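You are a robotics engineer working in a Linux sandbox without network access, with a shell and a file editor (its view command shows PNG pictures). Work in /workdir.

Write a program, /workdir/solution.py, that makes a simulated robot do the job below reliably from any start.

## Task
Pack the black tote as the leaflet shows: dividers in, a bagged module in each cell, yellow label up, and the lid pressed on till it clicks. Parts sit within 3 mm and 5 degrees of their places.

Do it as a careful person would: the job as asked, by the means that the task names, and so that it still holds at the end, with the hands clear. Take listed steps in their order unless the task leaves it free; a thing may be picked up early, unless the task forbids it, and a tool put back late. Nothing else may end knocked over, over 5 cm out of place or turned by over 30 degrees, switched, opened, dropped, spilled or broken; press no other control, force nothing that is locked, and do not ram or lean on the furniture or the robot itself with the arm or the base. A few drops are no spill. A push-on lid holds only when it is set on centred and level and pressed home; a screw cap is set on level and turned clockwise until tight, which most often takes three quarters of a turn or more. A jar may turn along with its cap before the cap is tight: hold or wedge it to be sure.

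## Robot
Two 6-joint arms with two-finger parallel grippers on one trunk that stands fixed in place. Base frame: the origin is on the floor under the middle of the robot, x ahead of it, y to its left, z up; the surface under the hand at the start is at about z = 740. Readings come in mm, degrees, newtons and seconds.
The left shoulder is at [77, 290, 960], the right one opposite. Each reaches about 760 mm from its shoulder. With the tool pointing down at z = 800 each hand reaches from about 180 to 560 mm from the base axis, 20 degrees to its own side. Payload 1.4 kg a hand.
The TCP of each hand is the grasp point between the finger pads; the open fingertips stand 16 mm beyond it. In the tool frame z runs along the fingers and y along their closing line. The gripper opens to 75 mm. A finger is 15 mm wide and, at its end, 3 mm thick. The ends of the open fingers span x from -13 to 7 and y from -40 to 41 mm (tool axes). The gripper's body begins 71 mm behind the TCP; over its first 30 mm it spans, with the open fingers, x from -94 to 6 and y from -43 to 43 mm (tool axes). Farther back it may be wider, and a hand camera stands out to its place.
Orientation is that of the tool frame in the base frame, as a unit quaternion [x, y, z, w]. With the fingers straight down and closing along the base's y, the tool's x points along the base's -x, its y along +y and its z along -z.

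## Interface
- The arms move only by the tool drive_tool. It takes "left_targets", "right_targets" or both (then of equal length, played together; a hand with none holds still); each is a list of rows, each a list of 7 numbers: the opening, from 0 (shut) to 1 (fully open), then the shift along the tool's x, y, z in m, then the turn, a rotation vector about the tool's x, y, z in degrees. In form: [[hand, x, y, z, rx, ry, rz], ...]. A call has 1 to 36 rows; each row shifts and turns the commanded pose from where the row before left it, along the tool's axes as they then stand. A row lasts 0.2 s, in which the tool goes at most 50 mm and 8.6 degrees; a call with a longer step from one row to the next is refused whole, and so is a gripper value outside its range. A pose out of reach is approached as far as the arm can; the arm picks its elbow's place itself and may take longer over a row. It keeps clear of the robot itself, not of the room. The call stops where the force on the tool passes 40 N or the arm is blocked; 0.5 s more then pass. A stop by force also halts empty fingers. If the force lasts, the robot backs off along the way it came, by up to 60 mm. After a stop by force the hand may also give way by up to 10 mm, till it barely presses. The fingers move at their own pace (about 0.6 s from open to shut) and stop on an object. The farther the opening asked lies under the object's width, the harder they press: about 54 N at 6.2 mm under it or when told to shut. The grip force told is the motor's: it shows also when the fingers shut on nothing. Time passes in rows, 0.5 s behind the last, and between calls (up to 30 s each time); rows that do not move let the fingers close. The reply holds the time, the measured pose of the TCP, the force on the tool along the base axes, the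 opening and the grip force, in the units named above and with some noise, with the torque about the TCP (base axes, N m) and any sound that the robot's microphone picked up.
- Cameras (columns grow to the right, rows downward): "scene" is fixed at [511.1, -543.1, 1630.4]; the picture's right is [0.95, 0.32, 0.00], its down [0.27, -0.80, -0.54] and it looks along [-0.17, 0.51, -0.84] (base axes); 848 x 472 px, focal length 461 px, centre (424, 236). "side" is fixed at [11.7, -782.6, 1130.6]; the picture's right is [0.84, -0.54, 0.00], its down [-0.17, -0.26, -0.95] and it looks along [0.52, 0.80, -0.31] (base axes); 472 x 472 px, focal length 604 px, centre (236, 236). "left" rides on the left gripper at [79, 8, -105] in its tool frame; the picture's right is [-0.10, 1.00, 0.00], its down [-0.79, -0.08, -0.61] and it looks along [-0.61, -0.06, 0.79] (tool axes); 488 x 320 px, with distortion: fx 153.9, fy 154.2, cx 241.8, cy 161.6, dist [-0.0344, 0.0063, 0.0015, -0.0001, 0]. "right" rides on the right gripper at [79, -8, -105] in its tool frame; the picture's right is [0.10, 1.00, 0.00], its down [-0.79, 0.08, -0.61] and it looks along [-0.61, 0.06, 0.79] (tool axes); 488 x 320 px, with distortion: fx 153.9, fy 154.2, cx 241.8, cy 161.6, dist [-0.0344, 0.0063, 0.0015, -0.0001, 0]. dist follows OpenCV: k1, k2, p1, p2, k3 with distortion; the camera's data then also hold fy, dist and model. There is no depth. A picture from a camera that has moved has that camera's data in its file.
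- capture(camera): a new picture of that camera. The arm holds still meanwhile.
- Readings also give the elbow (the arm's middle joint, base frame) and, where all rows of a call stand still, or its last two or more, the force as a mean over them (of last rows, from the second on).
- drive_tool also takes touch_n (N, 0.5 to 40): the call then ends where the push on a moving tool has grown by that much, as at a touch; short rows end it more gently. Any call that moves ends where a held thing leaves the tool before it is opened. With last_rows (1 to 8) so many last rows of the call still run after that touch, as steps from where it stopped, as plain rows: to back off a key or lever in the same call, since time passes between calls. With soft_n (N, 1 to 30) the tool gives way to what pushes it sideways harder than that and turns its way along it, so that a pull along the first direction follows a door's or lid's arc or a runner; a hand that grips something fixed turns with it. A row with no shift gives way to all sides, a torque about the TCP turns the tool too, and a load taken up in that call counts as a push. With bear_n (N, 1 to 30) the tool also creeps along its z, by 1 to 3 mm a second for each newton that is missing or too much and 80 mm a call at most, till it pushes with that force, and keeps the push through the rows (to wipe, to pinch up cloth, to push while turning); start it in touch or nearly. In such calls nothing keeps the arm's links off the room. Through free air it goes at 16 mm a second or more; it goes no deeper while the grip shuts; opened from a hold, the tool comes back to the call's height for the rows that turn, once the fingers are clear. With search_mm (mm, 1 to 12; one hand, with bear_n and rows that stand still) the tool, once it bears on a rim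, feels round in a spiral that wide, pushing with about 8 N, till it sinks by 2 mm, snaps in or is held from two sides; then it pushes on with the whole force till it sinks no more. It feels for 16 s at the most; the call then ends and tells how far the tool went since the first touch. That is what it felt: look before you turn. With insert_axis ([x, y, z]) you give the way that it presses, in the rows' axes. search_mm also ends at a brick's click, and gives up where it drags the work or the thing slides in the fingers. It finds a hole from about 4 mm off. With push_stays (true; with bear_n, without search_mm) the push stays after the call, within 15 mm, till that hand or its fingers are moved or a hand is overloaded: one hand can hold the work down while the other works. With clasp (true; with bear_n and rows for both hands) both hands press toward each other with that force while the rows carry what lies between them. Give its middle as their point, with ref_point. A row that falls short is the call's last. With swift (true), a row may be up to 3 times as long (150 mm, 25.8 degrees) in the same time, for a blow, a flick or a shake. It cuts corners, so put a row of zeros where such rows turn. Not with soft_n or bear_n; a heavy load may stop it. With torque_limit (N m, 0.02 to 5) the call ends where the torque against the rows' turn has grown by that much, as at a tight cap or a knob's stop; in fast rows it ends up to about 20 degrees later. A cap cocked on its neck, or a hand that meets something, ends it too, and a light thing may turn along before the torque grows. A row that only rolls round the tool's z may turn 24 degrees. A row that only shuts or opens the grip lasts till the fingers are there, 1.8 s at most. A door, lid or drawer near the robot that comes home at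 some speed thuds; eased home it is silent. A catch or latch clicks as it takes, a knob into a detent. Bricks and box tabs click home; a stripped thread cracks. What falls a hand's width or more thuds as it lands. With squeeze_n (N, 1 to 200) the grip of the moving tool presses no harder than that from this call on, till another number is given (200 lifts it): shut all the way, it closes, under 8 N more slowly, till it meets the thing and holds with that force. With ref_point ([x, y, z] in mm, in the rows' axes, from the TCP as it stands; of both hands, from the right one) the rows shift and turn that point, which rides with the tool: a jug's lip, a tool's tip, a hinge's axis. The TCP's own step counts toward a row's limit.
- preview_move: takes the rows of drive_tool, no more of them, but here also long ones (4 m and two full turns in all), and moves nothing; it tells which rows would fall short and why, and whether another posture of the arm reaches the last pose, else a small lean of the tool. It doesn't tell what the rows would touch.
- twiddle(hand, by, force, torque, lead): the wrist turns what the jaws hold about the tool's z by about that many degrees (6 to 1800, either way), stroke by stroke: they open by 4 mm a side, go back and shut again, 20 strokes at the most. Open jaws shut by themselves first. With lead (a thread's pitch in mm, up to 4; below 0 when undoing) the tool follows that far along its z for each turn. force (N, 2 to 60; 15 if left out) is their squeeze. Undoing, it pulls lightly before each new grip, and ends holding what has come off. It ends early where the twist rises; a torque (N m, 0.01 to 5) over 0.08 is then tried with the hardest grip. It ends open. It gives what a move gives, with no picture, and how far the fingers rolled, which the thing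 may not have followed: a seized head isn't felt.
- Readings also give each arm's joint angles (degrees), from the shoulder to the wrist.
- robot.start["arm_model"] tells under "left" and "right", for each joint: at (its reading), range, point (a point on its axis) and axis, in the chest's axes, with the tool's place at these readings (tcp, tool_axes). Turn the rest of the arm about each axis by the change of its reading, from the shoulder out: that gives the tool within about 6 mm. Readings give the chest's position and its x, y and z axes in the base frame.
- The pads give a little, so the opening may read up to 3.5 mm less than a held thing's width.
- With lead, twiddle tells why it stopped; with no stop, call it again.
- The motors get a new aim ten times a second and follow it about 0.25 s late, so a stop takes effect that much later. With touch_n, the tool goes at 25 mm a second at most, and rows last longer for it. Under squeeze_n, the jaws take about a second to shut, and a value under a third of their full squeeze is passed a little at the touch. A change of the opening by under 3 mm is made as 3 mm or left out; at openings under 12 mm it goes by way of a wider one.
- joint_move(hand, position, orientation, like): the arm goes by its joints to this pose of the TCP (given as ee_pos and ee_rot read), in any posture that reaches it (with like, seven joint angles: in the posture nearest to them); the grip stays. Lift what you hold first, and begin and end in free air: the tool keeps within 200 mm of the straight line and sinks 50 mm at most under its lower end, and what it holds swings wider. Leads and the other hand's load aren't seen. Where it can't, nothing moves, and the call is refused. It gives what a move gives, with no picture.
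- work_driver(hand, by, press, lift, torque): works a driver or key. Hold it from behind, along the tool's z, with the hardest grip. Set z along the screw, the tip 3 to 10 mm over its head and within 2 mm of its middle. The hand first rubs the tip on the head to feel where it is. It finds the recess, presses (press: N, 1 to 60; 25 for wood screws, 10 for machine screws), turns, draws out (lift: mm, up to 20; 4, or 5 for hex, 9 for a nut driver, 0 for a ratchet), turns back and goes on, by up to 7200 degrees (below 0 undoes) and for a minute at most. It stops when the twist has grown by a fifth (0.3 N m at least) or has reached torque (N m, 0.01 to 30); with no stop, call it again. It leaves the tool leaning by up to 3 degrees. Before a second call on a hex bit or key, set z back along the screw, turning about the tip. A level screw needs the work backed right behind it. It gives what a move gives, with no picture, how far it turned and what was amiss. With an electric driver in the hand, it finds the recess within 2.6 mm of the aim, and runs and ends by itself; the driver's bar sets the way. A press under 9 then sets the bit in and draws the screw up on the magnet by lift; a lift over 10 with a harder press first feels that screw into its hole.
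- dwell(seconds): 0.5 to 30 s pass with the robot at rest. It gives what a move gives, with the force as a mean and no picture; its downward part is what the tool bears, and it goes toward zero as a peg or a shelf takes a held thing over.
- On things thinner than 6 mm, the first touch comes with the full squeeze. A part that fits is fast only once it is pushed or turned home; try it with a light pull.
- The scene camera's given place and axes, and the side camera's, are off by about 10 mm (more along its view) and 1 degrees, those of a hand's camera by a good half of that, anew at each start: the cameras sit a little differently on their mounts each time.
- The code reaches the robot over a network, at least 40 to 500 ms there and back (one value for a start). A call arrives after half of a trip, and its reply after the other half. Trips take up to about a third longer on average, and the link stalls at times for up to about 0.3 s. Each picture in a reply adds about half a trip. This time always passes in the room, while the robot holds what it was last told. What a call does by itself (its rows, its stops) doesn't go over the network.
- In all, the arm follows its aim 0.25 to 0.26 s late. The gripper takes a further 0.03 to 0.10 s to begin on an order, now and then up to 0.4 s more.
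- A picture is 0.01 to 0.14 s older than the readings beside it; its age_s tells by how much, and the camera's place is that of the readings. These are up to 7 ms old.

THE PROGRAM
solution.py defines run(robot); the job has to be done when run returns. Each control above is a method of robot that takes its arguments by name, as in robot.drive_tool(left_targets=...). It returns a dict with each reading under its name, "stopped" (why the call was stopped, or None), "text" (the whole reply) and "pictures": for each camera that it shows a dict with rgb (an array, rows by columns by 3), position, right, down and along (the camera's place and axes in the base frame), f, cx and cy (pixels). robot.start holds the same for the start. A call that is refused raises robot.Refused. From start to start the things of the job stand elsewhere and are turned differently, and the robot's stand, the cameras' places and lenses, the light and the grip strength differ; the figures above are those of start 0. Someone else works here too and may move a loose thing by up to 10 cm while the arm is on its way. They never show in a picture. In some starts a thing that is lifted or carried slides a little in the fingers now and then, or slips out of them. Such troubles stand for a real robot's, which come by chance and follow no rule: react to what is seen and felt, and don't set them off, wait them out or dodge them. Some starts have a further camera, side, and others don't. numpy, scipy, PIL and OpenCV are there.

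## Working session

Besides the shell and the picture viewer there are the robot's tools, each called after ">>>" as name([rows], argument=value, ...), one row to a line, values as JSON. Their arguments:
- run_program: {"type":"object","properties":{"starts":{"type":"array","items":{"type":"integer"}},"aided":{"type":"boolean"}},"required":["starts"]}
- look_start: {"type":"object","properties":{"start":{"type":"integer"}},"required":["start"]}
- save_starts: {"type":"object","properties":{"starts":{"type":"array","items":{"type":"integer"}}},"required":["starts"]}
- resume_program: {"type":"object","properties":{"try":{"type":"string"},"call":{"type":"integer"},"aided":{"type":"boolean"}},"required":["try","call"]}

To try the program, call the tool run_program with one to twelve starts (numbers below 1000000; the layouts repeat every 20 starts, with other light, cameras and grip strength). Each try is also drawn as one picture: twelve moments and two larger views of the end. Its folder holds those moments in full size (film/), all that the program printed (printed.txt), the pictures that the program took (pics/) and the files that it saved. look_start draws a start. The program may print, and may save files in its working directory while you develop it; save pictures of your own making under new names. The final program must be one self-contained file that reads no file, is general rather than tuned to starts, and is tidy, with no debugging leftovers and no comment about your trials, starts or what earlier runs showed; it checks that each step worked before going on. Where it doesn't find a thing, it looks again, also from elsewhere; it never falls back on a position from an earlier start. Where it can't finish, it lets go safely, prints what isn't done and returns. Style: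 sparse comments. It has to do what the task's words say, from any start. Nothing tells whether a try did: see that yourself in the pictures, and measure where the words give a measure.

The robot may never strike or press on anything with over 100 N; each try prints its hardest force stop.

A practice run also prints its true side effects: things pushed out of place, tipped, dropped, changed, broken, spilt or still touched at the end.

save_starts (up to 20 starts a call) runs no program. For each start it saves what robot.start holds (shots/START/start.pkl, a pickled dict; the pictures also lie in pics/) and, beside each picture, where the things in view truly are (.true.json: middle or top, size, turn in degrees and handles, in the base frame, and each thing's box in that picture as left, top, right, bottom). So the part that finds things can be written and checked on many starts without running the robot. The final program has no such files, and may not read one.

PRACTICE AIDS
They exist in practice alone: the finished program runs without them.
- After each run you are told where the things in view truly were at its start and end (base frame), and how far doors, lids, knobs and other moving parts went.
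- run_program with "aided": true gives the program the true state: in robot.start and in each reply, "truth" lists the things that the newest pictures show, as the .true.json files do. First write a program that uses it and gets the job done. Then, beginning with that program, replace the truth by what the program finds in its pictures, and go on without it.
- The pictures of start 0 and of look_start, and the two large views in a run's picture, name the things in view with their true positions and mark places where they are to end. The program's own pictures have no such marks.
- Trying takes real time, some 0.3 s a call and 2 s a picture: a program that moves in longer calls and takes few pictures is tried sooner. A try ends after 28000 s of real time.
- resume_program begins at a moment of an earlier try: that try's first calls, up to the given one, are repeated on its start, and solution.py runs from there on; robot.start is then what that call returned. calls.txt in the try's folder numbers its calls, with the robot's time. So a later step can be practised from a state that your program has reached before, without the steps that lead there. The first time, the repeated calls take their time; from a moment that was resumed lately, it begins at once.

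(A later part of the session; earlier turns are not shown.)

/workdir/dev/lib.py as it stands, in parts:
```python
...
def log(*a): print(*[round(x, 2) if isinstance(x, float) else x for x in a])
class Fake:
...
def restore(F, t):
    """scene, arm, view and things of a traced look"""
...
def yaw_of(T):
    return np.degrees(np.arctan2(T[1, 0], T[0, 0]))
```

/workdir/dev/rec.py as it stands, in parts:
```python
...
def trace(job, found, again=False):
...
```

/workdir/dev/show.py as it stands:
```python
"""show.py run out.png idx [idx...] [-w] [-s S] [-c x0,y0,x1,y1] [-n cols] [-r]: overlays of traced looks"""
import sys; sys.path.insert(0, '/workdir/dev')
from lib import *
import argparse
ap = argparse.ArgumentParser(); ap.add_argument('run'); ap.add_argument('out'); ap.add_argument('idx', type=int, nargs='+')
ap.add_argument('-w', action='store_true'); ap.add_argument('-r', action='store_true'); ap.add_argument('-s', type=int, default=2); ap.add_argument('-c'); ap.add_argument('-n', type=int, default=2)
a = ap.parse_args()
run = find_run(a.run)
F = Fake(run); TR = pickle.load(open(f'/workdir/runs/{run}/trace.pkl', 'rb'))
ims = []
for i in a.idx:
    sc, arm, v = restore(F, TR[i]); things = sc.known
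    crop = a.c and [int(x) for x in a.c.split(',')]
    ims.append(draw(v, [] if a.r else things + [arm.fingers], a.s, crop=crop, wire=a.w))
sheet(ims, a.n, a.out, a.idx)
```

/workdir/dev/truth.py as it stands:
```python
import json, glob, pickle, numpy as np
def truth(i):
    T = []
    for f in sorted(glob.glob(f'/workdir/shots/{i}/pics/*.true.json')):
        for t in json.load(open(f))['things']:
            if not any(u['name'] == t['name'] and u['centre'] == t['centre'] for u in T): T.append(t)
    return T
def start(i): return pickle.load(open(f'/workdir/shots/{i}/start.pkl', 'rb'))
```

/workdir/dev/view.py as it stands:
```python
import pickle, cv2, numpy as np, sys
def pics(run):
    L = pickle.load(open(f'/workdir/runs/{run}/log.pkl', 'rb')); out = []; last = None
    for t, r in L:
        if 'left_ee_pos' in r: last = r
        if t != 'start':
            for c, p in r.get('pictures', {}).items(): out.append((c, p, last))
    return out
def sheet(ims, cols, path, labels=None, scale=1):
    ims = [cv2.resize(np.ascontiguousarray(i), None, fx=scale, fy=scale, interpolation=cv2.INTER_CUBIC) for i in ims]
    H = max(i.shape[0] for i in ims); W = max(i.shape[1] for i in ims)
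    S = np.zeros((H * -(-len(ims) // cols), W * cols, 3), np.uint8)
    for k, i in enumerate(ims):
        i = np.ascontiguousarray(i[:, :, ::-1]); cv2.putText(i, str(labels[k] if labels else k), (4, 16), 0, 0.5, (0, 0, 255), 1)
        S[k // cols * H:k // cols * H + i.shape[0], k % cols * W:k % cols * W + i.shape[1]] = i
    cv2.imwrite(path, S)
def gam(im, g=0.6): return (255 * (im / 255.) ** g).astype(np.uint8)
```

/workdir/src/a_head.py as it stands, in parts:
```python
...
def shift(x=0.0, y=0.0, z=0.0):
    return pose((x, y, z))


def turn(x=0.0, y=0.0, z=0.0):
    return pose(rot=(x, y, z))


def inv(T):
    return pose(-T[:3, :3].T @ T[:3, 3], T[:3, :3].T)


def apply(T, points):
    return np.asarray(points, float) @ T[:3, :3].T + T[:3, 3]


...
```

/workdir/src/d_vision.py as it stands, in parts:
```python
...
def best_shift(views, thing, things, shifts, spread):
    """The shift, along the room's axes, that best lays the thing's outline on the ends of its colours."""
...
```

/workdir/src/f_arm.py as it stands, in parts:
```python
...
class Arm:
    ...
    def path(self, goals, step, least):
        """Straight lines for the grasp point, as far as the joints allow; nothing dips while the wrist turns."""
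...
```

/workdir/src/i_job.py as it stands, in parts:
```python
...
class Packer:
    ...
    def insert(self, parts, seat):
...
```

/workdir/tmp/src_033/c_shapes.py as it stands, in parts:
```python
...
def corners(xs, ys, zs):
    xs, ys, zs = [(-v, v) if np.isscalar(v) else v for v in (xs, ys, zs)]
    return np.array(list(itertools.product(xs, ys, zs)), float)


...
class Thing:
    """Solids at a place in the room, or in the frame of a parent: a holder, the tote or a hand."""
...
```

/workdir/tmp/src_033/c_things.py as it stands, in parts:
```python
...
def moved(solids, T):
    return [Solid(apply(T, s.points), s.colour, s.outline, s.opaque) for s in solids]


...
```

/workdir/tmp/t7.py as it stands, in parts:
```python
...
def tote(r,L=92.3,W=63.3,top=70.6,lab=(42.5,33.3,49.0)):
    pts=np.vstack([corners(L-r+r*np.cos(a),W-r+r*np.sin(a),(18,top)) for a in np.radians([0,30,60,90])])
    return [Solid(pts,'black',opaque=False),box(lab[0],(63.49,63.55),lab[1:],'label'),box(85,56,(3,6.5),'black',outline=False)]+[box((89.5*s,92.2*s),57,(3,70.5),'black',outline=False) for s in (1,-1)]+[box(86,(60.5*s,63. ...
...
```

```bash
cd /workdir && sed -n 425,510p runs/034_start61/log.txt | grep -v "  cen" | cut -c1-150; python3 - <<'E'
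import sys; sys.path.insert(0,'/workdir/dev')
from lib import *
F=Fake('034_start61'); TR=pickle.load(open('/workdir/runs/034_start61/trace.pkl','rb'))
for i in range(102,165,2):
    t=TR[i]; tr=F.L[t['call']][1].get('truth',[])
    g=lambda n:[x for x in tr if n in x['name']]
    T={k:T for k,T,h,f in t['things']}; f={k:f for k,T,h,f in t['things']}
    L,O=g('blue lid'),g('black tote')
    e=apply(T[2],[0,0,18.5])-apply(T[1],[0,0,0])
    print(i,'true lid',L and (L[0]['centre'],L[0].get('yaw',L[0].get('turn')),L[0].get('tilt')),'tote',O and (O[0]['centre'],O[0].get('yaw',O[0].get('turn'))),'est diff',e.round(1),'yaw %.1f %.1f'%(yaw_of(T[2]),yaw_of(T[1])),f[2],f[1],f[0])
E
python3 dev/show.py 034_start61 tmp/a.png 106 107 110 111 112 113 -s 2 -n 2
```

```text
p140 held (192,242) (0,16) in tote [-0.2 0.7 77.2 0.5 -0.3 179.9]
p142 held (249,261) (56,63) in tote [0.4 0.6 75.9 0.2 -0.2 -179.8]
p144 held (248,261) (57,63) in tote [-0.3 -0.0 75.7 0.2 -0.2 -179.8]
p144   low [-0.3 1.4 13.5 0.4 0.2 -0.1] [-2.9 -1.4 -0.5] 3.89
p144   low [-0.1 1.3 11.0 0.5 0.3 -0.1] [0.2 -0.2 -0.3] 5.22
p144   low [-0.5 0.9 10.1 0.4 0.2 -0.0] [-0.9 0.1 1.7] 8.01
p144   low [-0.2 0.9 9.8 0.3 0.1 -0.1] [-1.5 -0.6 2.9] 11.45
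p144   low [-0.1 1.0 9.6 0.3 0.1 -0.1] [0.3 0.0 5.4] 15.25
p144   low [-0.0 1.5 9.3 0.6 0.3 -0.3] [3.9 3.7 8.1] 19.27
p146 held (249,260) (57,63) in tote [-1.2 1.1 74.3 0.5 -0.5 179.8]
p148 held (241,264) (57,64) in tote [-2.5 2.7 80.6 1.1 -1.6 179.7]
p148   low [0.3 -0.3 16.6 -0.4 -0.3 -0.2] [1.1 0.2 -0.4] 2.65
p148   low [-0.1 0.5 15.5 -0.3 -0.1 -0.2] [0.3 0.1 0.1] 4.23
p150 held (207,239) (0,16) in tote [-1.7 -1.2 72.9 -0.1 -0.1 -179.8]
p152 held (227,241) (4,17) in tote [0.4 -1.8 75.6 0.2 0.3 179.6]
p154 held (223,242) (2,17) in tote [0.3 -0.1 76.1 -0.1 0.0 -179.8]
p156 held (253,259) (54,61) in tote [-1.0 0.1 75.3 -0.2 -0.2 -179.9]
p158 held (253,259) (54,61) in tote [-0.5 0.9 76.9 0.0 -0.1 -179.8]
p160 held (253,259) (55,60) in tote [-0.0 0.2 77.6 0.1 -0.3 -179.7]
p160   low [-0.7 0.3 13.8 0.1 0.1 -0.1] [0.7 -0.3 -0.5] 4.23
p160   low [-0.9 0.3 10.7 0.1 0.1 -0.1] [0.1 0.9 0.0] 4.48
p160   low [-1.4 0.1 7.1 0.1 0.1 -0.0] [1.1 -0.3 0.3] 4.43
p160   low [-0.5 -0.3 3.0 0.1 -0.1 -0.3] [1.0 0.5 -0.6] 4.49
p160   low [-1.3 -0.7 0.1 0.1 0.1 -0.2] [-1.1 0.5 0.9] 5.36
p160   low [-0.6 -0.3 -0.1 0.1 -0.1 -0.3] [0.0 -0.1 1.7] 7.78
p160   low [-0.9 -0.8 -0.7 0.1 0.1 -0.1] [-0.9 -0.9 2.7] 9.81
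p160   low [-0.3 -0.3 -0.6 0.1 -0.1 -0.1] [0.6 1.7 6.0] 12.53
p160   low [0.2 -0.2 -0.8 0.1 -0.1 -0.2] [1.0 2.0 5.3] 14.49
p160   low [0.2 -0.1 -1.0 0.1 -0.1 -0.2] [1.0 1.6 7.2] 16.47
p162 held (250,255) (51,58) in tote [0.1 -0.3 62.5 0.2 -0.0 179.9]
p162 press False [0.5 0.6 -0.1 0.0 -0.1 -0.1] [1.6 0.2 3.9]
p162 press False [-0.1 0.3 -0.5 0.1 -0.0 0.0] [2.4 1.3 8.0]
p162 press False [-0.4 0.4 -0.9 0.1 -0.0 0.1] [1.3 1.9 10.9]
p162 press False [-0.3 0.9 -1.5 0.4 0.1 0.0] [0.6 1.2 13.2]
p162 press False [-0.4 0.9 -1.8 0.4 0.1 0.0] [1.1 1.2 14.7]
p162 press False [-0.6 1.1 -2.3 0.6 0.2 -0.1] [0.8 1.2 17.6]
p162    TEXT 685 heard: snap
p162 press False [-0.8 0.9 -3.5 0.6 0.3 -0.1] [-0.3 1.0 18.9]
p162 align [8.2 7.1 3.2] [0.0 0.5 0.0] 0.48 168
p162 doubt ((146,279),(146,278))
p164 LID True (231,245) [-0.2 -0.8 -0.4 -0.1 -0.0 0.1]
p164 SNAP 692 1319.80
102 true lid ([434.0, -137.0, 847.0], -90.0, 0) tote ([431.0, -121.0, 777.0], -90.0) est diff [  0.9 -12.6 107.3] yaw -90.6 89.5 (259, 273) (62, 66) (75, 82)
104 true lid ([432.0, -125.0, 840.0], -90.0, 1) tote ([431.0, -121.0, 777.0], -90.0) est diff [ -1.7  -0.2 101.4] yaw -90.5 89.5 (252, 264) (59, 61) (71, 77)
106 true lid ([434.0, -124.0, 835.0], -90.0, 0) tote ([431.0, -121.0, 777.0], -90.0) est diff [ 0.1 -0.  96.4] yaw -90.6 89.5 (197, 248) (1, 17) (53, 68)
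108 true lid ([434.0, -124.0, 835.0], -90.0, 0) tote ([431.0, -121.0, 777.0], -90.0) est diff [-0.9 -0.5 96. ] yaw -90.6 89.5 (246, 262) (60, 60) (74, 77)
110 true lid ([435.0, -124.0, 835.0], -90.0, 0) tote ([431.0, -121.0, 777.0], -90.0) est diff [ 0.1 -0.2 95.5] yaw -90.5 89.5 (249, 265) (60, 60) (69, 77)
112 true lid ([435.0, -124.0, 830.0], -90.0, 0) tote ([431.0, -121.0, 777.0], -90.0) est diff [ 1.5  0.2 91.5] yaw -90.5 89.5 (255, 262) (59, 60) (72, 77)
114 true lid ([434.0, -125.0, 836.0], -90.0, 1) tote ([431.0, -121.0, 777.0], -90.0) est diff [-0.1 -1.  96.7] yaw -90.3 89.6 (233, 261) (60, 61) (69, 77)
116 true lid ([434.0, -125.0, 830.0], -90.0, 0) tote ([431.0, -121.0, 777.0], -90.0) est diff [ 0.2 -0.9 91.9] yaw -90.2 89.6 (196, 244) (0, 16) (58, 68)
118 true lid ([434.0, -123.0, 833.0], -90.0, 0) tote ([431.0, -121.0, 777.0], -90.0) est diff [-0.3  0.9 94.4] yaw -90.6 89.6 (196, 246) (0, 16) (58, 69)
120 true lid ([434.0, -124.0, 834.0], -90.0, 0) tote ([431.0, -121.0, 777.0], -90.0) est diff [-0.5  0.7 95.7] yaw -90.3 89.6 (195, 247) (1, 16) (55, 68)
122 true lid ([433.0, -124.0, 834.0], -90.0, 0) tote ([431.0, -121.0, 777.0], -90.0) est diff [-0.9 -0.5 94.7] yaw -90.5 89.6 (257, 268) (59, 60) (78, 81)
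124 true lid ([435.0, -124.0, 836.0], -90.0, 0) tote ([431.0, -121.0, 777.0], -90.0) est diff [-0.2  0.1 96.5] yaw -90.6 89.6 (247, 266) (60, 60) (77, 81)
126 true lid ([435.0, -125.0, 830.0], -90.0, 0) tote ([431.0, -121.0, 777.0], -90.0) est diff [ 1.6 -0.6 91.6] yaw -90.5 89.6 (255, 265) (59, 60) (78, 80)
128 true lid ([433.0, -126.0, 835.0], -90.0, 1) tote ([431.0, -121.0, 777.0], -90.0) est diff [-1.4 -1.6 95.8] yaw -90.5 89.6 (250, 266) (59, 60) (76, 80)
130 true lid ([434.0, -125.0, 835.0], -90.0, 0) tote ([431.0, -121.0, 777.0], -90.0) est diff [-0.2 -0.6 96.8] yaw -90.4 89.6 (191, 250) (1, 17) (58, 69)
132 true lid ([434.0, -124.0, 835.0], -90.0, 0) tote ([431.0, -121.0, 777.0], -90.0) est diff [-1.2 -0.7 96.1] yaw -90.4 89.6 (250, 268) (60, 60) (76, 79)
134 true lid ([435.0, -124.0, 836.0], -90.0, 0) tote ([431.0, -121.0, 777.0], -90.0) est diff [-0.5  0.  97. ] yaw -90.4 89.6 (247, 265) (60, 60) (74, 79)
136 true lid ([435.0, -123.0, 830.0], -90.0, 0) tote ([431.0, -121.0, 777.0], -90.0) est diff [ 1.4  0.4 91.2] yaw -90.7 89.6 (258, 265) (59, 60) (74, 78)
138 true lid ([433.0, -124.0, 843.0], -90.0, 1) tote ([431.0, -121.0, 777.0], -90.0) est diff [  0.4  -0.8 104.2] yaw -90.4 89.6 (247, 263) (58, 64) (71, 73)
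140 true lid ([433.0, -124.0, 835.0], -90.0, 0) tote ([431.0, -121.0, 777.0], -90.0) est diff [-0.6 -0.1 95.7] yaw -90.5 89.6 (192, 242) (0, 16) (49, 66)
142 true lid ([434.0, -124.0, 833.0], -90.0, 0) tote ([431.0, -121.0, 777.0], -90.0) est diff [-0.6  0.4 94.4] yaw -90.2 89.6 (249, 261) (56, 63) (71, 74)
144 true lid ([434.0, -124.0, 833.0], -90.0, 0) tote ([431.0, -121.0, 777.0], -90.0) est diff [-0.  -0.3 94.2] yaw -90.1 89.6 (248, 261) (57, 63) (70, 74)
146 true lid ([432.0, -126.0, 831.0], -90.0, 1) tote ([430.0, -121.0, 777.0], -90.0) est diff [-1.  -1.1 92.8] yaw -90.6 89.7 (249, 260) (57, 63) (70, 74)
148 true lid ([431.0, -126.0, 838.0], -90.0, 1) tote ([430.0, -121.0, 777.0], -90.0) est diff [-2.4 -2.3 99.1] yaw -90.6 89.7 (241, 264) (57, 64) (70, 74)
150 true lid ([433.0, -125.0, 831.0], -90.0, 0) tote ([430.0, -121.0, 777.0], -90.0) est diff [ 1.2 -1.7 91.4] yaw -90.2 89.6 (207, 239) (0, 16) (52, 66)
152 true lid ([432.0, -122.0, 833.0], -90.0, 0) tote ([430.0, -121.0, 777.0], -90.0) est diff [ 1.7  0.4 94.1] yaw -90.8 89.6 (227, 241) (4, 17) (48, 66)
154 true lid ([430.0, -122.0, 834.0], -90.0, 0) tote ([430.0, -121.0, 777.0], -90.0) est diff [ 0.1  0.4 94.6] yaw -90.2 89.6 (223, 242) (2, 17) (48, 65)
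156 true lid ([430.0, -122.0, 834.0], -90.0, 0) tote ([430.0, -121.0, 777.0], -90.0) est diff [-0.1 -1.  93.8] yaw -90.2 89.6 (253, 259) (54, 61) (71, 74)
158 true lid ([430.0, -122.0, 837.0], -90.0, 0) tote ([430.0, -121.0, 777.0], -90.0) est diff [-0.9 -0.5 95.4] yaw -90.2 89.6 (253, 259) (54, 61) (70, 74)
160 true lid ([431.0, -121.0, 837.0], -90.0, 0) tote ([430.0, -121.0, 777.0], -90.0) est diff [-0.3 -0.  96.1] yaw -90.1 89.7 (253, 259) (55, 60) (70, 74)
162 true lid ([431.0, -121.0, 822.0], -90.0, 0) tote ([431.0, -121.0, 777.0], -90.0) est diff [ 0.3  0.1 81. ] yaw -90.4 89.7 (250, 255) (51, 58) (69, 74)
164 true lid ([429.0, -121.0, 821.0], -90.0, 0) tote ([429.0, -121.0, 777.0], -90.0) est diff [-0.8  0.2 80.1] yaw -90.3 89.7 (231, 245) (50, 185) (71, 74)
```

View /workdir/tmp/a.png

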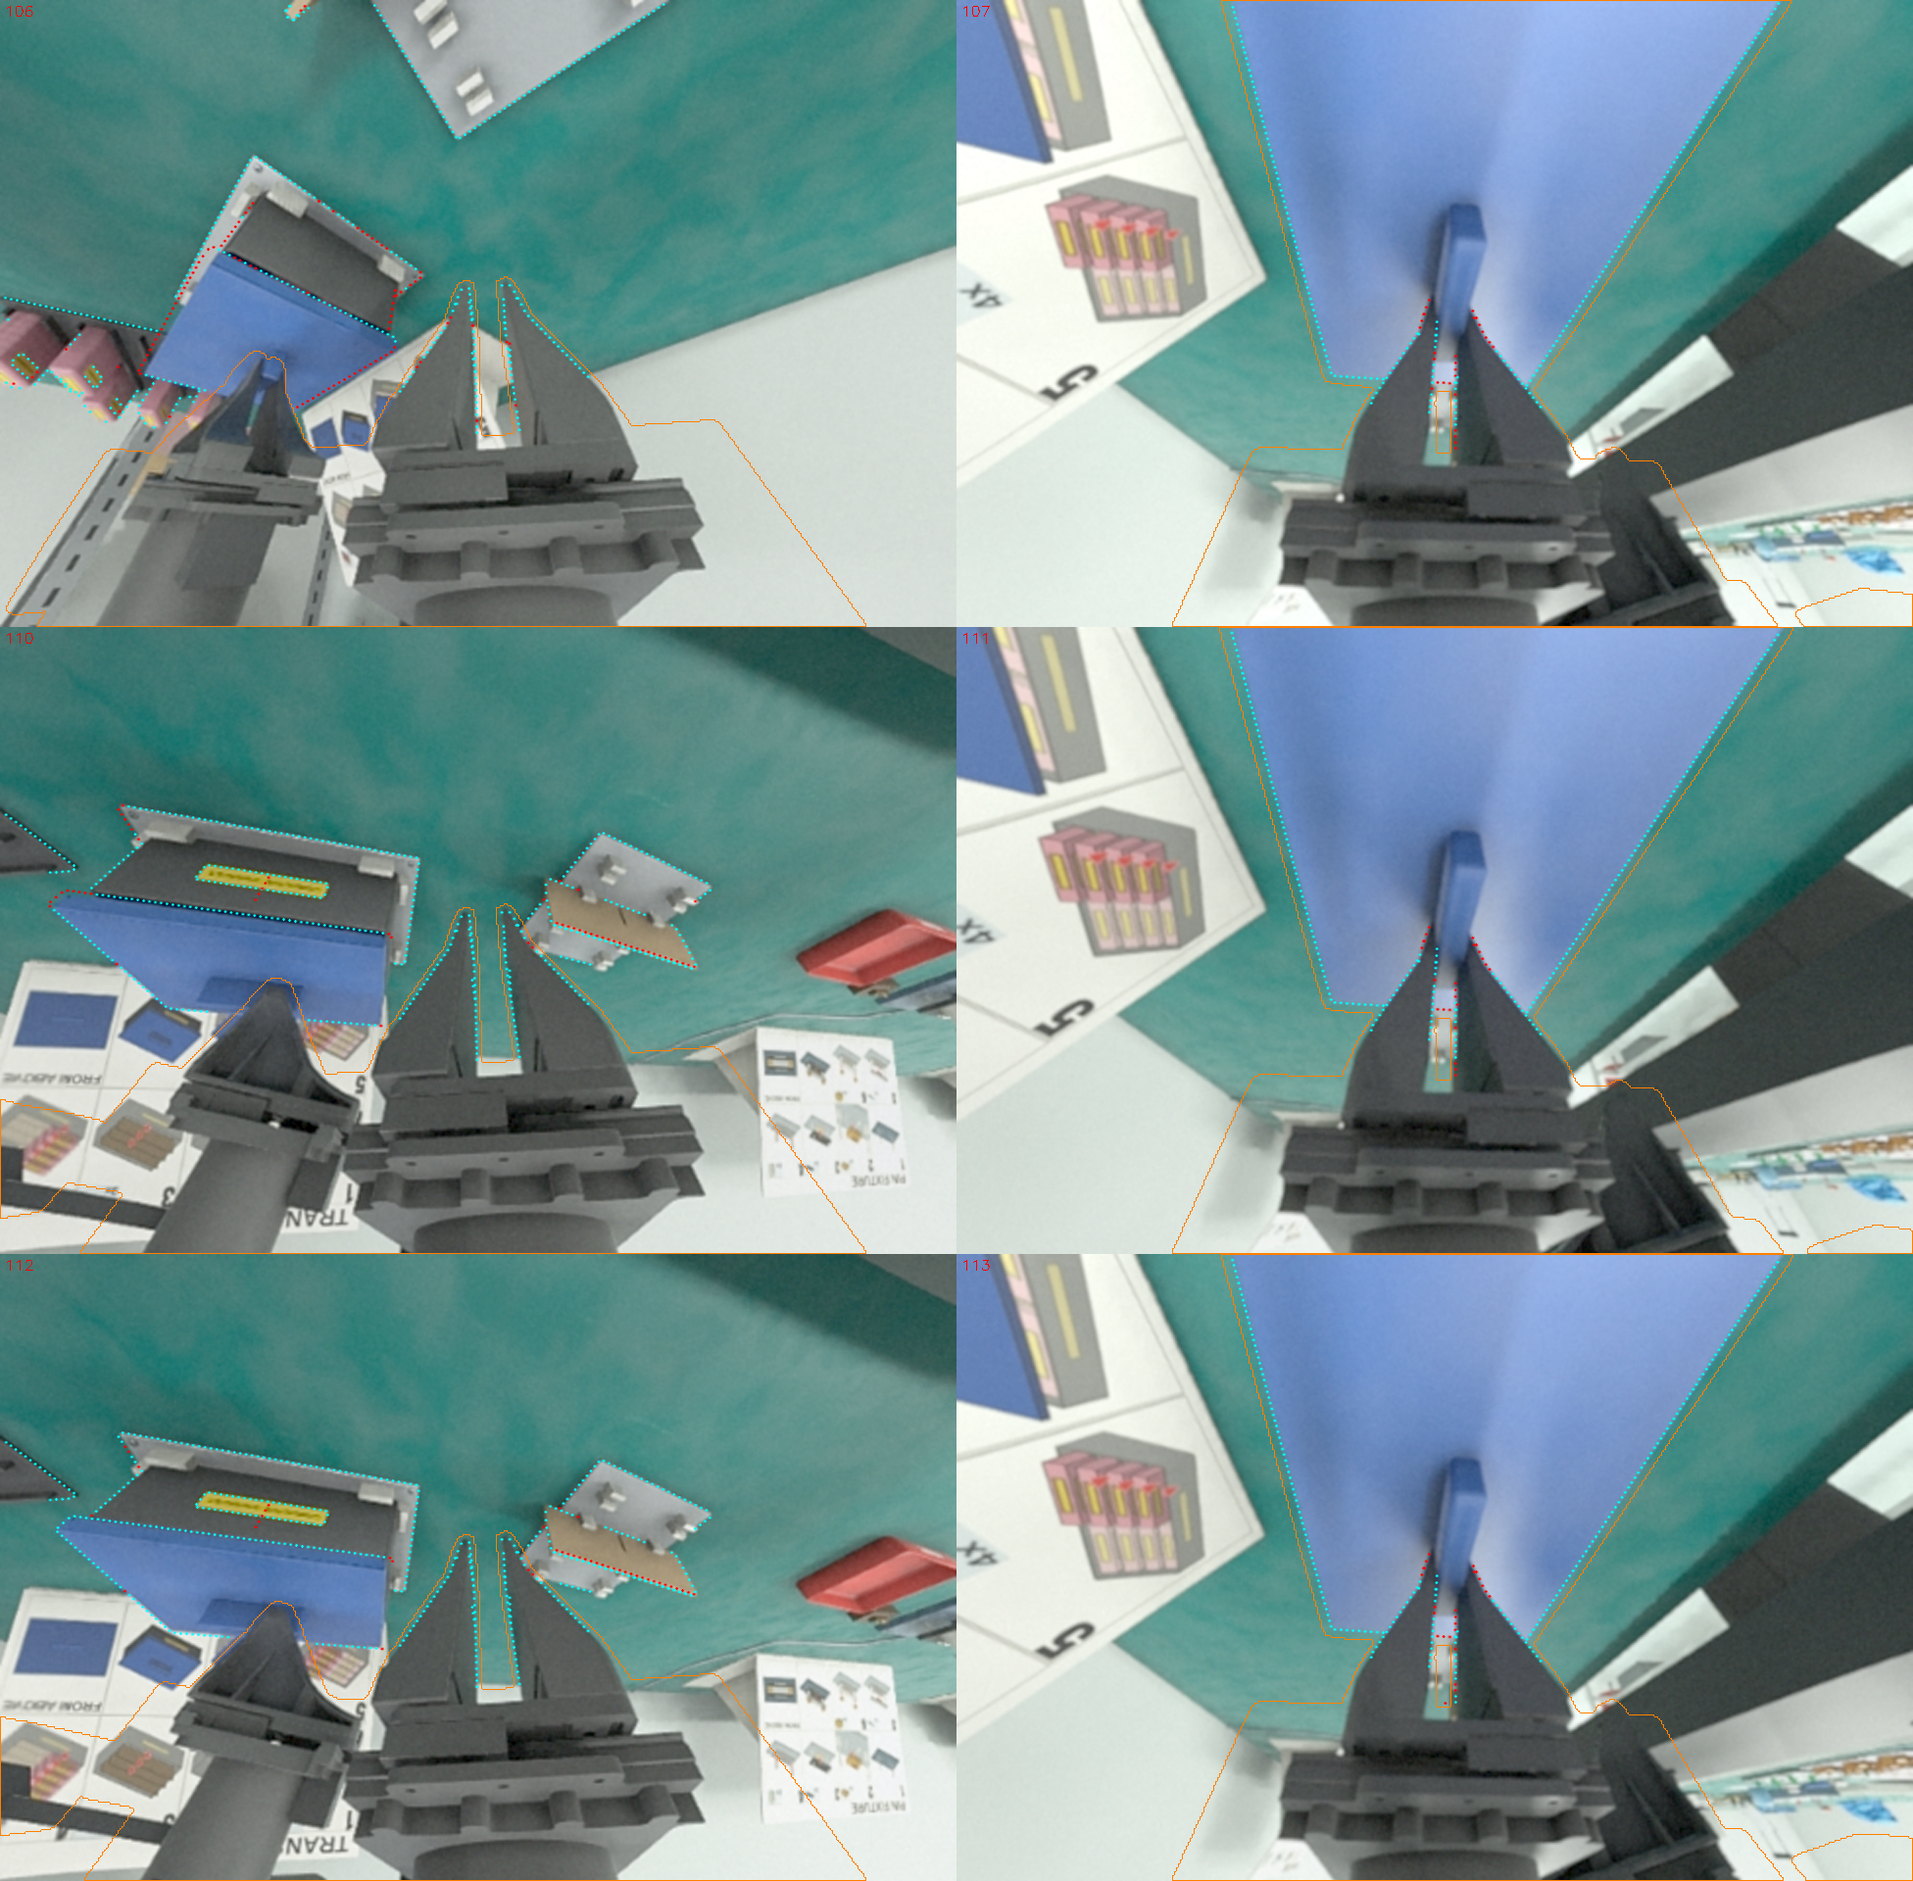

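```bash
cd /workdir && sed -n 30,200p dev/lib.py; cat dev/replay.py; cat dev/edit.py
```

```text
    if crop: im = im[crop[1] * S:crop[3] * S, crop[0] * S:crop[2] * S]
    return im

def log(*a): print(*[round(x, 2) if isinstance(x, float) else x for x in a])
class Fake:
    def __init__(s, run):
        s.L = pickle.load(open(f'/workdir/runs/{run}/log.pkl', 'rb')); s.start = s.L[0][1]; s.old = int(run[:3]) < 18
    def capture(s, camera): return s.now
    def shots(s, sc):
        for t, r in s.L[1:]:
            if 'left_ee_pos' in r:
                for a in sc.arms: a.note(r)
            elif r.get('pictures'):
                s.now = r; yield [a for a in sc.arms if a.hand in r['pictures']][0]

def find_run(key): return key if glob.glob(f'/workdir/runs/{key}') else sorted(glob.glob(f'/workdir/runs/{key}*'))[0].split('/')[-1]
def set_arm(x, s):
    x.camera.place, x.offsets.place, x.sag.place = s[:3]
    x.shoulder.place, x.slack = s[3:] if len(s) > 3 else (x.nominal, np.zeros(6))
    x.solved = None
def restore(F, t):
    """scene, arm, view and things of a traced look"""
    sc = Scene(F); arm = [x for x in sc.arms if x.hand == t['hand']][0]
    last = [r for n, r in F.L[:t['call']] if 'left_ee_pos' in r][-1]
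    for x in sc.arms:
        x.note(last); set_arm(x, t['arms'][x.hand])
    F.now = F.L[t['call']][1]
    if F.old: arm.read = camera_pose(F.now['pictures'][arm.hand]) @ inv(arm.mount)
    for k, T, c, f in t['things']:
        th = sc.all[k]; a = [x for x in sc.arms if x.hand == c]
        if a: sc.put(th, a[0], inv(a[0].T) @ T, np.ones(6)); a[0].held = th
        else: sc.put(th, None, T, th.leeway)
    return sc, arm, arm.picture()


def yaw_of(T):
    return np.degrees(np.arctan2(T[1, 0], T[0, 0]))
"""Replays the looks of a run through the present src (estimation only)."""
import os; os.environ['OMP_NUM_THREADS'] = os.environ['OPENBLAS_NUM_THREADS'] = '1'
import sys; sys.path.insert(0, '/workdir/dev')
import lib
from lib import *
lib.log = lambda *a: None
NAMES = lambda k: {1: ('black tote', 37), 2: ('lid', 18.5), 4: ('short divider', 26)}.get(k, ('long divider', 26) if 4 < k < 8 else ('bagged module', 29) if k > 8 else None)
def terr(k, T, tr):
    n, h = NAMES(k); c = apply(T, [0, 0, h]); cand = [x for x in tr if n in x['name'] and 'holder' not in x['name']]
    if not cand: return np.full(3, np.nan)
    x = min(cand, key=lambda x: np.linalg.norm(x['centre'] - c)); d = c - x['centre']
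    return d if np.linalg.norm(d) < 16 else np.full(3, np.nan)
def replay(key, setup=None, upto=9999):
    run = find_run(key); F = Fake(run); TR = pickle.load(open(f'/workdir/runs/{run}/trace.pkl', 'rb'))
    by = {t['call']: (i, t) for i, t in enumerate(TR)}
    sc = Scene(F); views = []; seen = {}; fresh = None
    if setup: setup(sc)
    for n, (c, r) in enumerate(F.L):
        if n == 0: continue
        if 'left_ee_pos' in r:
            for a in sc.arms:
                if a.hand + '_targets' in c[1] or c[0] == 'dwell': a.note(r)
            continue
        if c[0] != 'capture' or c[1]['camera'] not in SIDE: continue
        arm = [a for a in sc.arms if a.hand == c[1]['camera']][0]; F.now = r
        if int(run[:3]) < 18: arm.read = camera_pose(r['pictures'][arm.hand]) @ inv(arm.mount)
        if n not in by:
            if not sc.known:
                seen.setdefault(arm.hand, []).append(arm.picture())
                if len(seen[arm.hand]) > 1: arm.find_fingers(seen[arm.hand])
            continue
        i, t = by[n]
        if i > upto: return
        if not views:
            arm.picture()
            for k, T, hand, f in t['things']:
                th = sc.all[k]; a = [x for x in sc.arms if x.hand == hand]
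                if a and th.parent is not a[0]:
                    old = Arm.__new__(Arm); old.__dict__.update(a[0].__dict__); old.offsets, old.sag, old.shoulder, old.camera = Offsets(), Thing(), Thing(), Thing(); set_arm(old, t['arms'][hand])
                    sc.lodge(th, a[0], inv(old.T) @ T, (2, 0.1, 2, 0.3, 2, 0.3)); a[0].held = th
                elif not a and isinstance(th.parent, Arm):
                    th.parent.held = None; tote = [x[1] for x in t['things'] if x[0] == 1][0]
                    p = inv(tote) @ T
                    seat = shift(0 if k < 8 else 44.5 * np.sign(p[0, 3]), 31 * round(p[1, 3] / 31) if k < 8 else 31 * np.floor(p[1, 3] / 31) + 15.5, 7 if k > 2 else 62) @ turn(z=90 * round(yaw_of(p) / 90))
                    sc.lodge(th, sc.tote, seat, th.play); fresh = th
                elif th not in sc.known:
                    if th.parent is None:
                        if th is sc.nest and T[1, 0] < 0: T = T @ turn(z=180)
                        sc.put(th, None, T, [5, 5, 0, 0, 0, 1.5])
                    else: sc.belief.add(th, 0.7 * th.leeway)
        views.append(arm.picture())
        if n + 1 in by and F.L[n + 1][0][1]['camera'] != arm.hand: continue
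        found = sc.read(views)
        if fresh: found = sc.landed(views, fresh); fresh = None
        if i + 1 < len(TR):
            for k, T, hand, f in TR[i + 1]['things']:
                if sc.all[k] in sc.colours and sc.all[k] not in sc.known: sc.search(views[0], sc.all[k])
        yield i, sc, views, found, r.get('truth', []) + F.L[n - len(views) + 1][1].get('truth', [])
        views = []
if __name__ == '__main__':
    for key in sys.argv[1:]:
        R = []
        for i, sc, views, found, tr in replay(key):
            for a in sc.arms:
                if a.held and found[sc.tote][1] > 50:
                    k = sc.all.index(a.held); e, et = terr(k, a.held.T, tr), terr(1, sc.tote.T, tr)
                    R.append([k, *(e - et)]); print(i, a.held.name[:6], 'rel', (e - et).round(1), 'tote', et.round(1), *found[a.held], *found[sc.tote])
        R = np.array(R)
        for nm, m in (('cards', (R[:, 0] > 3) & (R[:, 0] < 8)), ('modules', R[:, 0] > 8)): print(nm, np.nanmean(R[m, 1:], 0), np.nanstd(R[m, 1:], 0))
        for k, th in enumerate(sc.all):
            if k > 3 and th.parent is sc.tote: print(th.name, th.place[:3, 3], terr(k, th.T, tr) - terr(1, sc.tote.T, tr))
def sub(path, old, new):
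    s=open(path).read(); assert s.count(old)==1, (path, old, s.count(old)); open(path,'w').write(s.replace(old,new))
def between(path, a, b, new):
    s=open(path).read(); i=s.index(a); j=s.index(b,i) if b else len(s); open(path,'w').write(s[:i]+new+s[j:])
J,G,H,F,E,D='src/i_job.py','src/g_scene.py','src/h_planning.py','src/f_arm.py','src/e_belief.py','src/d_vision.py'
```

```bash
cd /workdir && cat > dev/t_moved.py <<'E'
import os; os.environ['OMP_NUM_THREADS'] = os.environ['OPENBLAS_NUM_THREADS'] = '1'
import sys,re,time; sys.path.insert(0,'/workdir/dev')
from lib import *
rng=np.random.default_rng(0); R=[]
def scores(sc,view,base,inside,spread):
    group=Thing('',base.solids+[s for t in inside for s in moved(t.solids,inv(base.T)@t.T)],base)
    things=[group]+[t for t in sc.known if t is not base and t not in inside]
    st=np.arange(-105,106,3); sh=corners(st,st,(0,)); near=np.linalg.norm(sh,axis=1)<13
    a,_=best_shift([view],group,things,sh[near],spread); b,d=best_shift([view],group,things,sh[~near],spread)
    return a,b,np.linalg.norm(d)
for r in sys.argv[2:]:
    run=r.split('/')[-1]; F=Fake(run); TR=pickle.load(open(r+'/trace.pkl','rb'))
    for l in open(r+'/log.txt'):
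        if ' plan ' in l: first=True; name=l.split(' plan ')[1].split(' (')[0].rsplit(' ',1)[0]
        if 'at part' in l:
            i=int(l.split()[0][1:]); b={'lid':2,'module':8}.get(name,3); was,first=first,False
            if b not in [x[0] for x in TR[i]['things']] or not was: continue
            t=dict(TR[i]); t['arms']={h:(s[0],s[1],np.eye(4),s[3],TR[i]['arms'][h][4]) for h,s in TR[i-1]['arms'].items()}
            sc,arm,v=restore(F,t); base=sc.all[b]
            inside=[x for k,x in enumerate(sc.all) if x in sc.known and (b==3 and 4<=k<=7 or b==8 and k>8) and np.linalg.norm((x.T-sc.tote.T)[:2,3])>110]
            t0=time.time(); s=scores(sc,v,base,inside,float(sys.argv[1])); t0=time.time()-t0
            a,d,yaw=rng.uniform(0,6.28),rng.choice([16,25,36,54,90]),rng.choice([0,0,2,5,12])
            if rng.random()<.6: a=np.radians(yaw_of(base.T))+np.pi/2*rng.integers(4)
            M=shift(d*np.cos(a),d*np.sin(a))@base.T@turn(z=yaw)@inv(base.T)
            for x in [base]+inside: x.place=M@x.place
            m=scores(sc,v,base,inside,float(sys.argv[1])); R.append((b,*s,*m,d,yaw))
            if s[1]>s[0]-0.03 or m[1]<m[0]+0.06: print(run[4:],i,name,len(inside),'still',np.round(s,2),'moved',d,round((np.degrees(a)-yaw_of(base.T)+yaw)%180),yaw,np.round(m,2),'%.1fs'%t0,flush=True)
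R=np.array(R)
for b in (2,3,8):
    m=R[R[:,0]==b]; print(b,len(m),'still near',np.percentile(m[:,1],[0,10,50]).round(2),'still far-near',np.percentile(m[:,2]-m[:,1],[50,90,100]).round(2),'moved far-near',np.percentile(m[:,5]-m[:,4],[0,10,50]).round(2))
E
(python3 dev/t_moved.py 3 runs/032* > tmp/o1.txt &  python3 dev/t_moved.py 4.5 runs/032* > tmp/o2.txt; wait); cat tmp/o1.txt; echo; cat tmp/o2.txt
```

```text
start66 4 short divider 4 still [ 0.45  0.43 27.66] moved 36 180 0 [ 0.39  0.4  27.17] 1.6s
start66 26 long divider 2 still [ 0.6   0.56 15.3 ] moved 90 2 5 [ 0.24  0.23 15.3 ] 0.5s
start66 46 module 8 still [  0.47   0.4  104.14] moved 16 180 5 [ 0.36  0.32 20.12] 0.5s
start66 86 module 5 still [ 0.65  0.43 15.3 ] moved 16 0 0 [ 0.56  0.56 15.  ] 0.7s
start66 126 module 2 still [ 0.71  0.47 15.3 ] moved 16 0 12 [ 0.26  0.27 21.21] 0.3s
start69 14 long divider 3 still [ 0.71  0.64 21.84] moved 25 0 5 [ 0.17  0.23 67.68] 1.3s
start69 36 long divider 1 still [ 0.64  0.5  25.63] moved 90 90 5 [ 0.05  0.1  83.57] 0.4s
start74 15 long divider 3 still [ 0.58  0.52 15.3 ] moved 16 90 5 [ 0.3   0.29 75.06] 0.8s
start74 25 long divider 2 still [ 0.63  0.49 18.  ] moved 16 31 12 [  0.09   0.12 107.08] 0.4s
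start74 75 module 6 still [ 0.84  0.37 54.08] moved 16 90 12 [ 0.18  0.18 31.32] 0.5s
start77 4 short divider 4 still [ 0.34  0.33 15.3 ] moved 25 113 12 [  0.04   0.19 100.62] 1.1s
start77 40 long divider 1 still [ 0.51  0.45 60.67] moved 16 0 2 [ 0.35  0.35 27.66] 0.3s
start88 26 long divider 2 still [ 0.74  0.65 19.21] moved 54 103 12 [  0.02   0.05 105.39] 0.7s
start88 72 module 6 still [ 0.6   0.37 15.3 ] moved 16 0 5 [ 0.36  0.32 18.25] 0.6s
start88 84 module 5 still [ 0.8   0.37 18.25] moved 16 0 2 [ 0.36  0.33 15.3 ] 0.4s
start97 4 short divider 4 still [ 0.42  0.4  15.3 ] moved 90 0 12 [  0.11   0.22 105.04] 0.9s
start97 176 lid 0 still [ 0.6  0.4 15.3] moved 16 90 12 [  0.22   0.22 106.07] 0.3s
2 6 still near [0.6  0.68 0.83] still far-near [-0.23 -0.15 -0.1 ] moved far-near [0.01 0.05 0.22]
3 24 still near [0.34 0.47 0.6 ] still far-near [-0.09 -0.03 -0.01] moved far-near [-0.01  0.    0.11]
8 48 still near [0.47 0.6  0.72] still far-near [-0.29 -0.21 -0.07] moved far-near [-0.05  0.    0.22]

start66 4 short divider 4 still [ 0.47  0.41 24.74] moved 36 180 0 [ 0.4   0.41 27.17] 1.5s
start66 26 long divider 2 still [ 0.61  0.53 15.3 ] moved 90 2 5 [ 0.29  0.29 15.3 ] 0.5s
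start66 46 module 8 still [ 0.59  0.52 15.3 ] moved 16 180 5 [  0.47   0.38 111.61] 0.4s
start66 86 module 5 still [ 0.77  0.51 15.3 ] moved 16 0 0 [ 0.7   0.72 15.  ] 0.6s
start66 126 module 2 still [ 0.78  0.53 15.3 ] moved 16 0 12 [ 0.35  0.36 13.42] 0.3s
start69 14 long divider 3 still [ 0.66  0.58 21.84] moved 25 0 5 [ 0.25  0.29 45.89] 1.4s
start74 15 long divider 3 still [ 0.59  0.5  15.3 ] moved 16 90 5 [ 0.38  0.35 15.  ] 0.8s
start74 25 long divider 2 still [ 0.64  0.48 15.  ] moved 16 31 12 [  0.12   0.15 107.08] 0.4s
start74 75 module 6 still [ 0.92  0.45 54.08] moved 16 90 12 [ 0.26  0.24 17.49] 0.5s
start77 4 short divider 4 still [ 0.38  0.36 15.3 ] moved 25 113 12 [ 0.05  0.23 97.95] 1.2s
start77 40 long divider 1 still [ 0.51  0.42 15.3 ] moved 16 0 2 [ 0.4   0.37 33.54] 0.3s
start88 26 long divider 2 still [ 0.72  0.59 15.  ] moved 54 103 12 [  0.03   0.06 102.18] 0.6s
start88 46 module 8 still [ 0.78  0.48 15.3 ] moved 16 0 12 [  0.31   0.36 100.58] 0.6s
start88 72 module 6 still [ 0.75  0.45 15.3 ] moved 16 0 5 [ 0.47  0.41 13.42] 0.7s
start88 84 module 5 still [ 0.88  0.43 15.3 ] moved 16 0 2 [ 0.46  0.43 15.3 ] 0.4s
start97 4 short divider 4 still [ 0.39  0.36 15.3 ] moved 90 0 12 [  0.14   0.25 105.17] 1.1s
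start97 176 lid 0 still [ 0.78  0.42 15.3 ] moved 16 90 12 [  0.31   0.27 106.07] 0.3s
2 6 still near [0.78 0.83 0.93] still far-near [-0.3  -0.2  -0.16] moved far-near [-0.04  0.05  0.22]
3 24 still near [0.38 0.48 0.59] still far-near [-0.13 -0.06 -0.03] moved far-near [-0.03  0.01  0.12]
8 48 still near [0.59 0.75 0.82] still far-near [-0.34 -0.23 -0.08] moved far-near [-0.09  0.02  0.28]
```

```bash
cd /workdir && timeout 560 python3 dev/replay.py 034_start61 2>&1 | tail -55
```

```text
15 short  rel [-0.8 -0.1 -0.2] tote [-3.2  3.1  0. ] 127 132 227 233
17 short  rel [-0.2  0.1  0.1] tote [-3.3  3.   0. ] 121 126 288 301
19 short  rel [-0.7 -0.   0.5] tote [-3.4  3.   0. ] 121 127 265 276
21 short  rel [-1.5  0.1  0.2] tote [-3.3  2.7  0. ] 131 135 354 359
27 long d rel [ 0.7  0.4 -0.2] tote [-4.   2.9  0. ] 165 179 170 180
29 long d rel [ 0.  -0.2 -0.1] tote [-3.8  3.   0. ] 148 161 163 177
31 long d rel [ 0.3 -0.5 -0.2] tote [-3.7  3.   0. ] 155 164 164 176
33 long d rel [ 0.5 -0.4  1.1] tote [-3.7  2.9 -0. ] 131 153 175 200
41 long d rel [0.1 0.3 0.4] tote [-3.4  2.9 -0. ] 161 166 233 253
43 long d rel [0.5 0.7 0.4] tote [-3.4  2.8 -0. ] 139 150 198 217
45 long d rel [0.4 0.9 0.2] tote [-3.5  3.2 -0. ] 85 94 194 214
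53 module rel [-0.4 -0.9 -0.3] tote [-3.6  4.  -0. ] 119 126 202 222
55 module rel [-0.2 -1.1  0.4] tote [-3.6  4.  -0. ] 114 126 205 224
57 module rel [-0.2 -1.3 -0.2] tote [-3.7  3.9 -0. ] 119 127 207 223
59 module rel [-0.2 -1.   0.1] tote [-3.8  4.  -0. ] 83 93 222 242
61 module rel [-0.1 -0.6  0.4] tote [-4.  4. -0.] 67 74 241 249
74 module rel [-0.1  0.4  0.1] tote [-3.9  2.9 -0. ] 104 105 215 223
76 module rel [ 0.5 -0.   0.1] tote [-4.2  2.8 -0. ] 102 103 219 226
78 module rel [0.1 0.2 0.8] tote [-4.4  2.8 -0. ] 74 78 222 230
80 module rel [ 0.  -0.2 -0.1] tote [-4.6  2.7 -0. ] 58 58 237 245
88 module rel [ 1.  -0.4  0.4] tote [-4.7  2.3 -0. ] 120 122 171 183
90 module rel [ 0.8 -0.5  0.6] tote [-4.7  2.3 -0. ] 113 118 177 206
92 module rel [ 1.1 -0.2  0.4] tote [-4.8  2.4 -0. ] 89 95 169 206
94 module rel [ 0.2 -0.3  0.6] tote [-4.6  2.4 -0. ] 70 71 161 204
96 module rel [ 0.1 -0.4  1. ] tote [-4.5  2.5 -0. ] 69 70 161 204
102 lid rel [ 0.9 -0.7 -0.6] tote [-4.5  2.6 -0. ] 266 276 65 67
104 lid rel [ 0.4 -0.2 -0.5] tote [-4.5  2.6 -0. ] 258 263 59 60
108 lid rel [ 0.5 -1.  -0.8] tote [-4.5  2.6 -0. ] 226 263 60 60
110 lid rel [ 0.9 -0.7 -1.4] tote [-4.5  2.7 -0. ] 227 262 60 60
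112 lid rel [ 1.  -0.7 -0.9] tote [-4.5  2.8 -0. ] 255 259 59 60
114 lid rel [ 0.6 -1.  -1.3] tote [-4.5  2.8 -0. ] 221 260 60 61
122 lid rel [ 0.7 -0.7 -1.5] tote [-4.4  2.7 -0. ] 260 266 60 60
124 lid rel [-0.3 -0.3 -1.9] tote [-4.4  2.7 -0. ] 245 265 60 60
126 lid rel [ 1.5 -0.3 -0.7] tote [-4.5  2.7 -0. ] 252 262 59 60
128 lid rel [ 1.1 -0.2 -0.2] tote [-4.4  2.7 -0. ] 233 264 60 60
132 lid rel [ 0.2 -0.3 -0.5] tote [-4.4  2.7 -0. ] 216 263 60 60
134 lid rel [ 0.3  0.4 -0.7] tote [-4.4  2.7 -0. ] 218 259 61 61
136 lid rel [ 0.8 -0.8 -1.1] tote [-4.4  2.6 -0. ] 256 260 59 60
138 lid rel [ 1.6 -0.9 -0.7] tote [-4.4  2.6 -0. ] 248 258 58 63
142 lid rel [-0.1 -0.2 -0.7] tote [-4.4  2.7 -0. ] 254 259 57 62
144 lid rel [ 0.5 -1.  -1. ] tote [-4.5  2.6 -0. ] 255 260 57 62
146 lid rel [ 0.4 -0.  -0.4] tote [-3.5  2.6 -0. ] 253 259 57 62
148 lid rel [ 0.1 -0.9 -0.8] tote [-3.4  2.6 -0. ] 246 264 58 63
156 lid rel [-0.7 -0.3 -0.4] tote [-3.2  2.5 -0. ] 254 258 54 59
158 lid rel [-1.3  0.3 -1.8] tote [-3.2  2.5 -0. ] 253 260 54 59
160 lid rel [-1.6 -0.4 -1.1] tote [-3.2  2.5 -0. ] 251 260 55 59
162 lid rel [ 0.2 -0.1 -1.2] tote [-4.3  2.4 -0. ] 250 255 51 56
cards [-0.05  0.12  0.19] [0.66 0.42 0.38]
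modules [ 0.18 -0.45  0.3 ] [0.46 0.47 0.37]
short divider [0.13 0.56 7.71] [-0.59  0.36  0.71]
long divider [ -0.14 -30.59   8.14] [-0.3  -1.34  1.14]
long divider [ 0.01 -0.23  8.32] [-0.84 -0.03  1.32]
module [ 45.27 -15.34   7.09] [0.37 0.23 0.09]
module [-45.54 -16.66   7.04] [0.51 0.42 0.04]
module [45.26 15.44  7.27] [-0.14  0.29  0.26]
```

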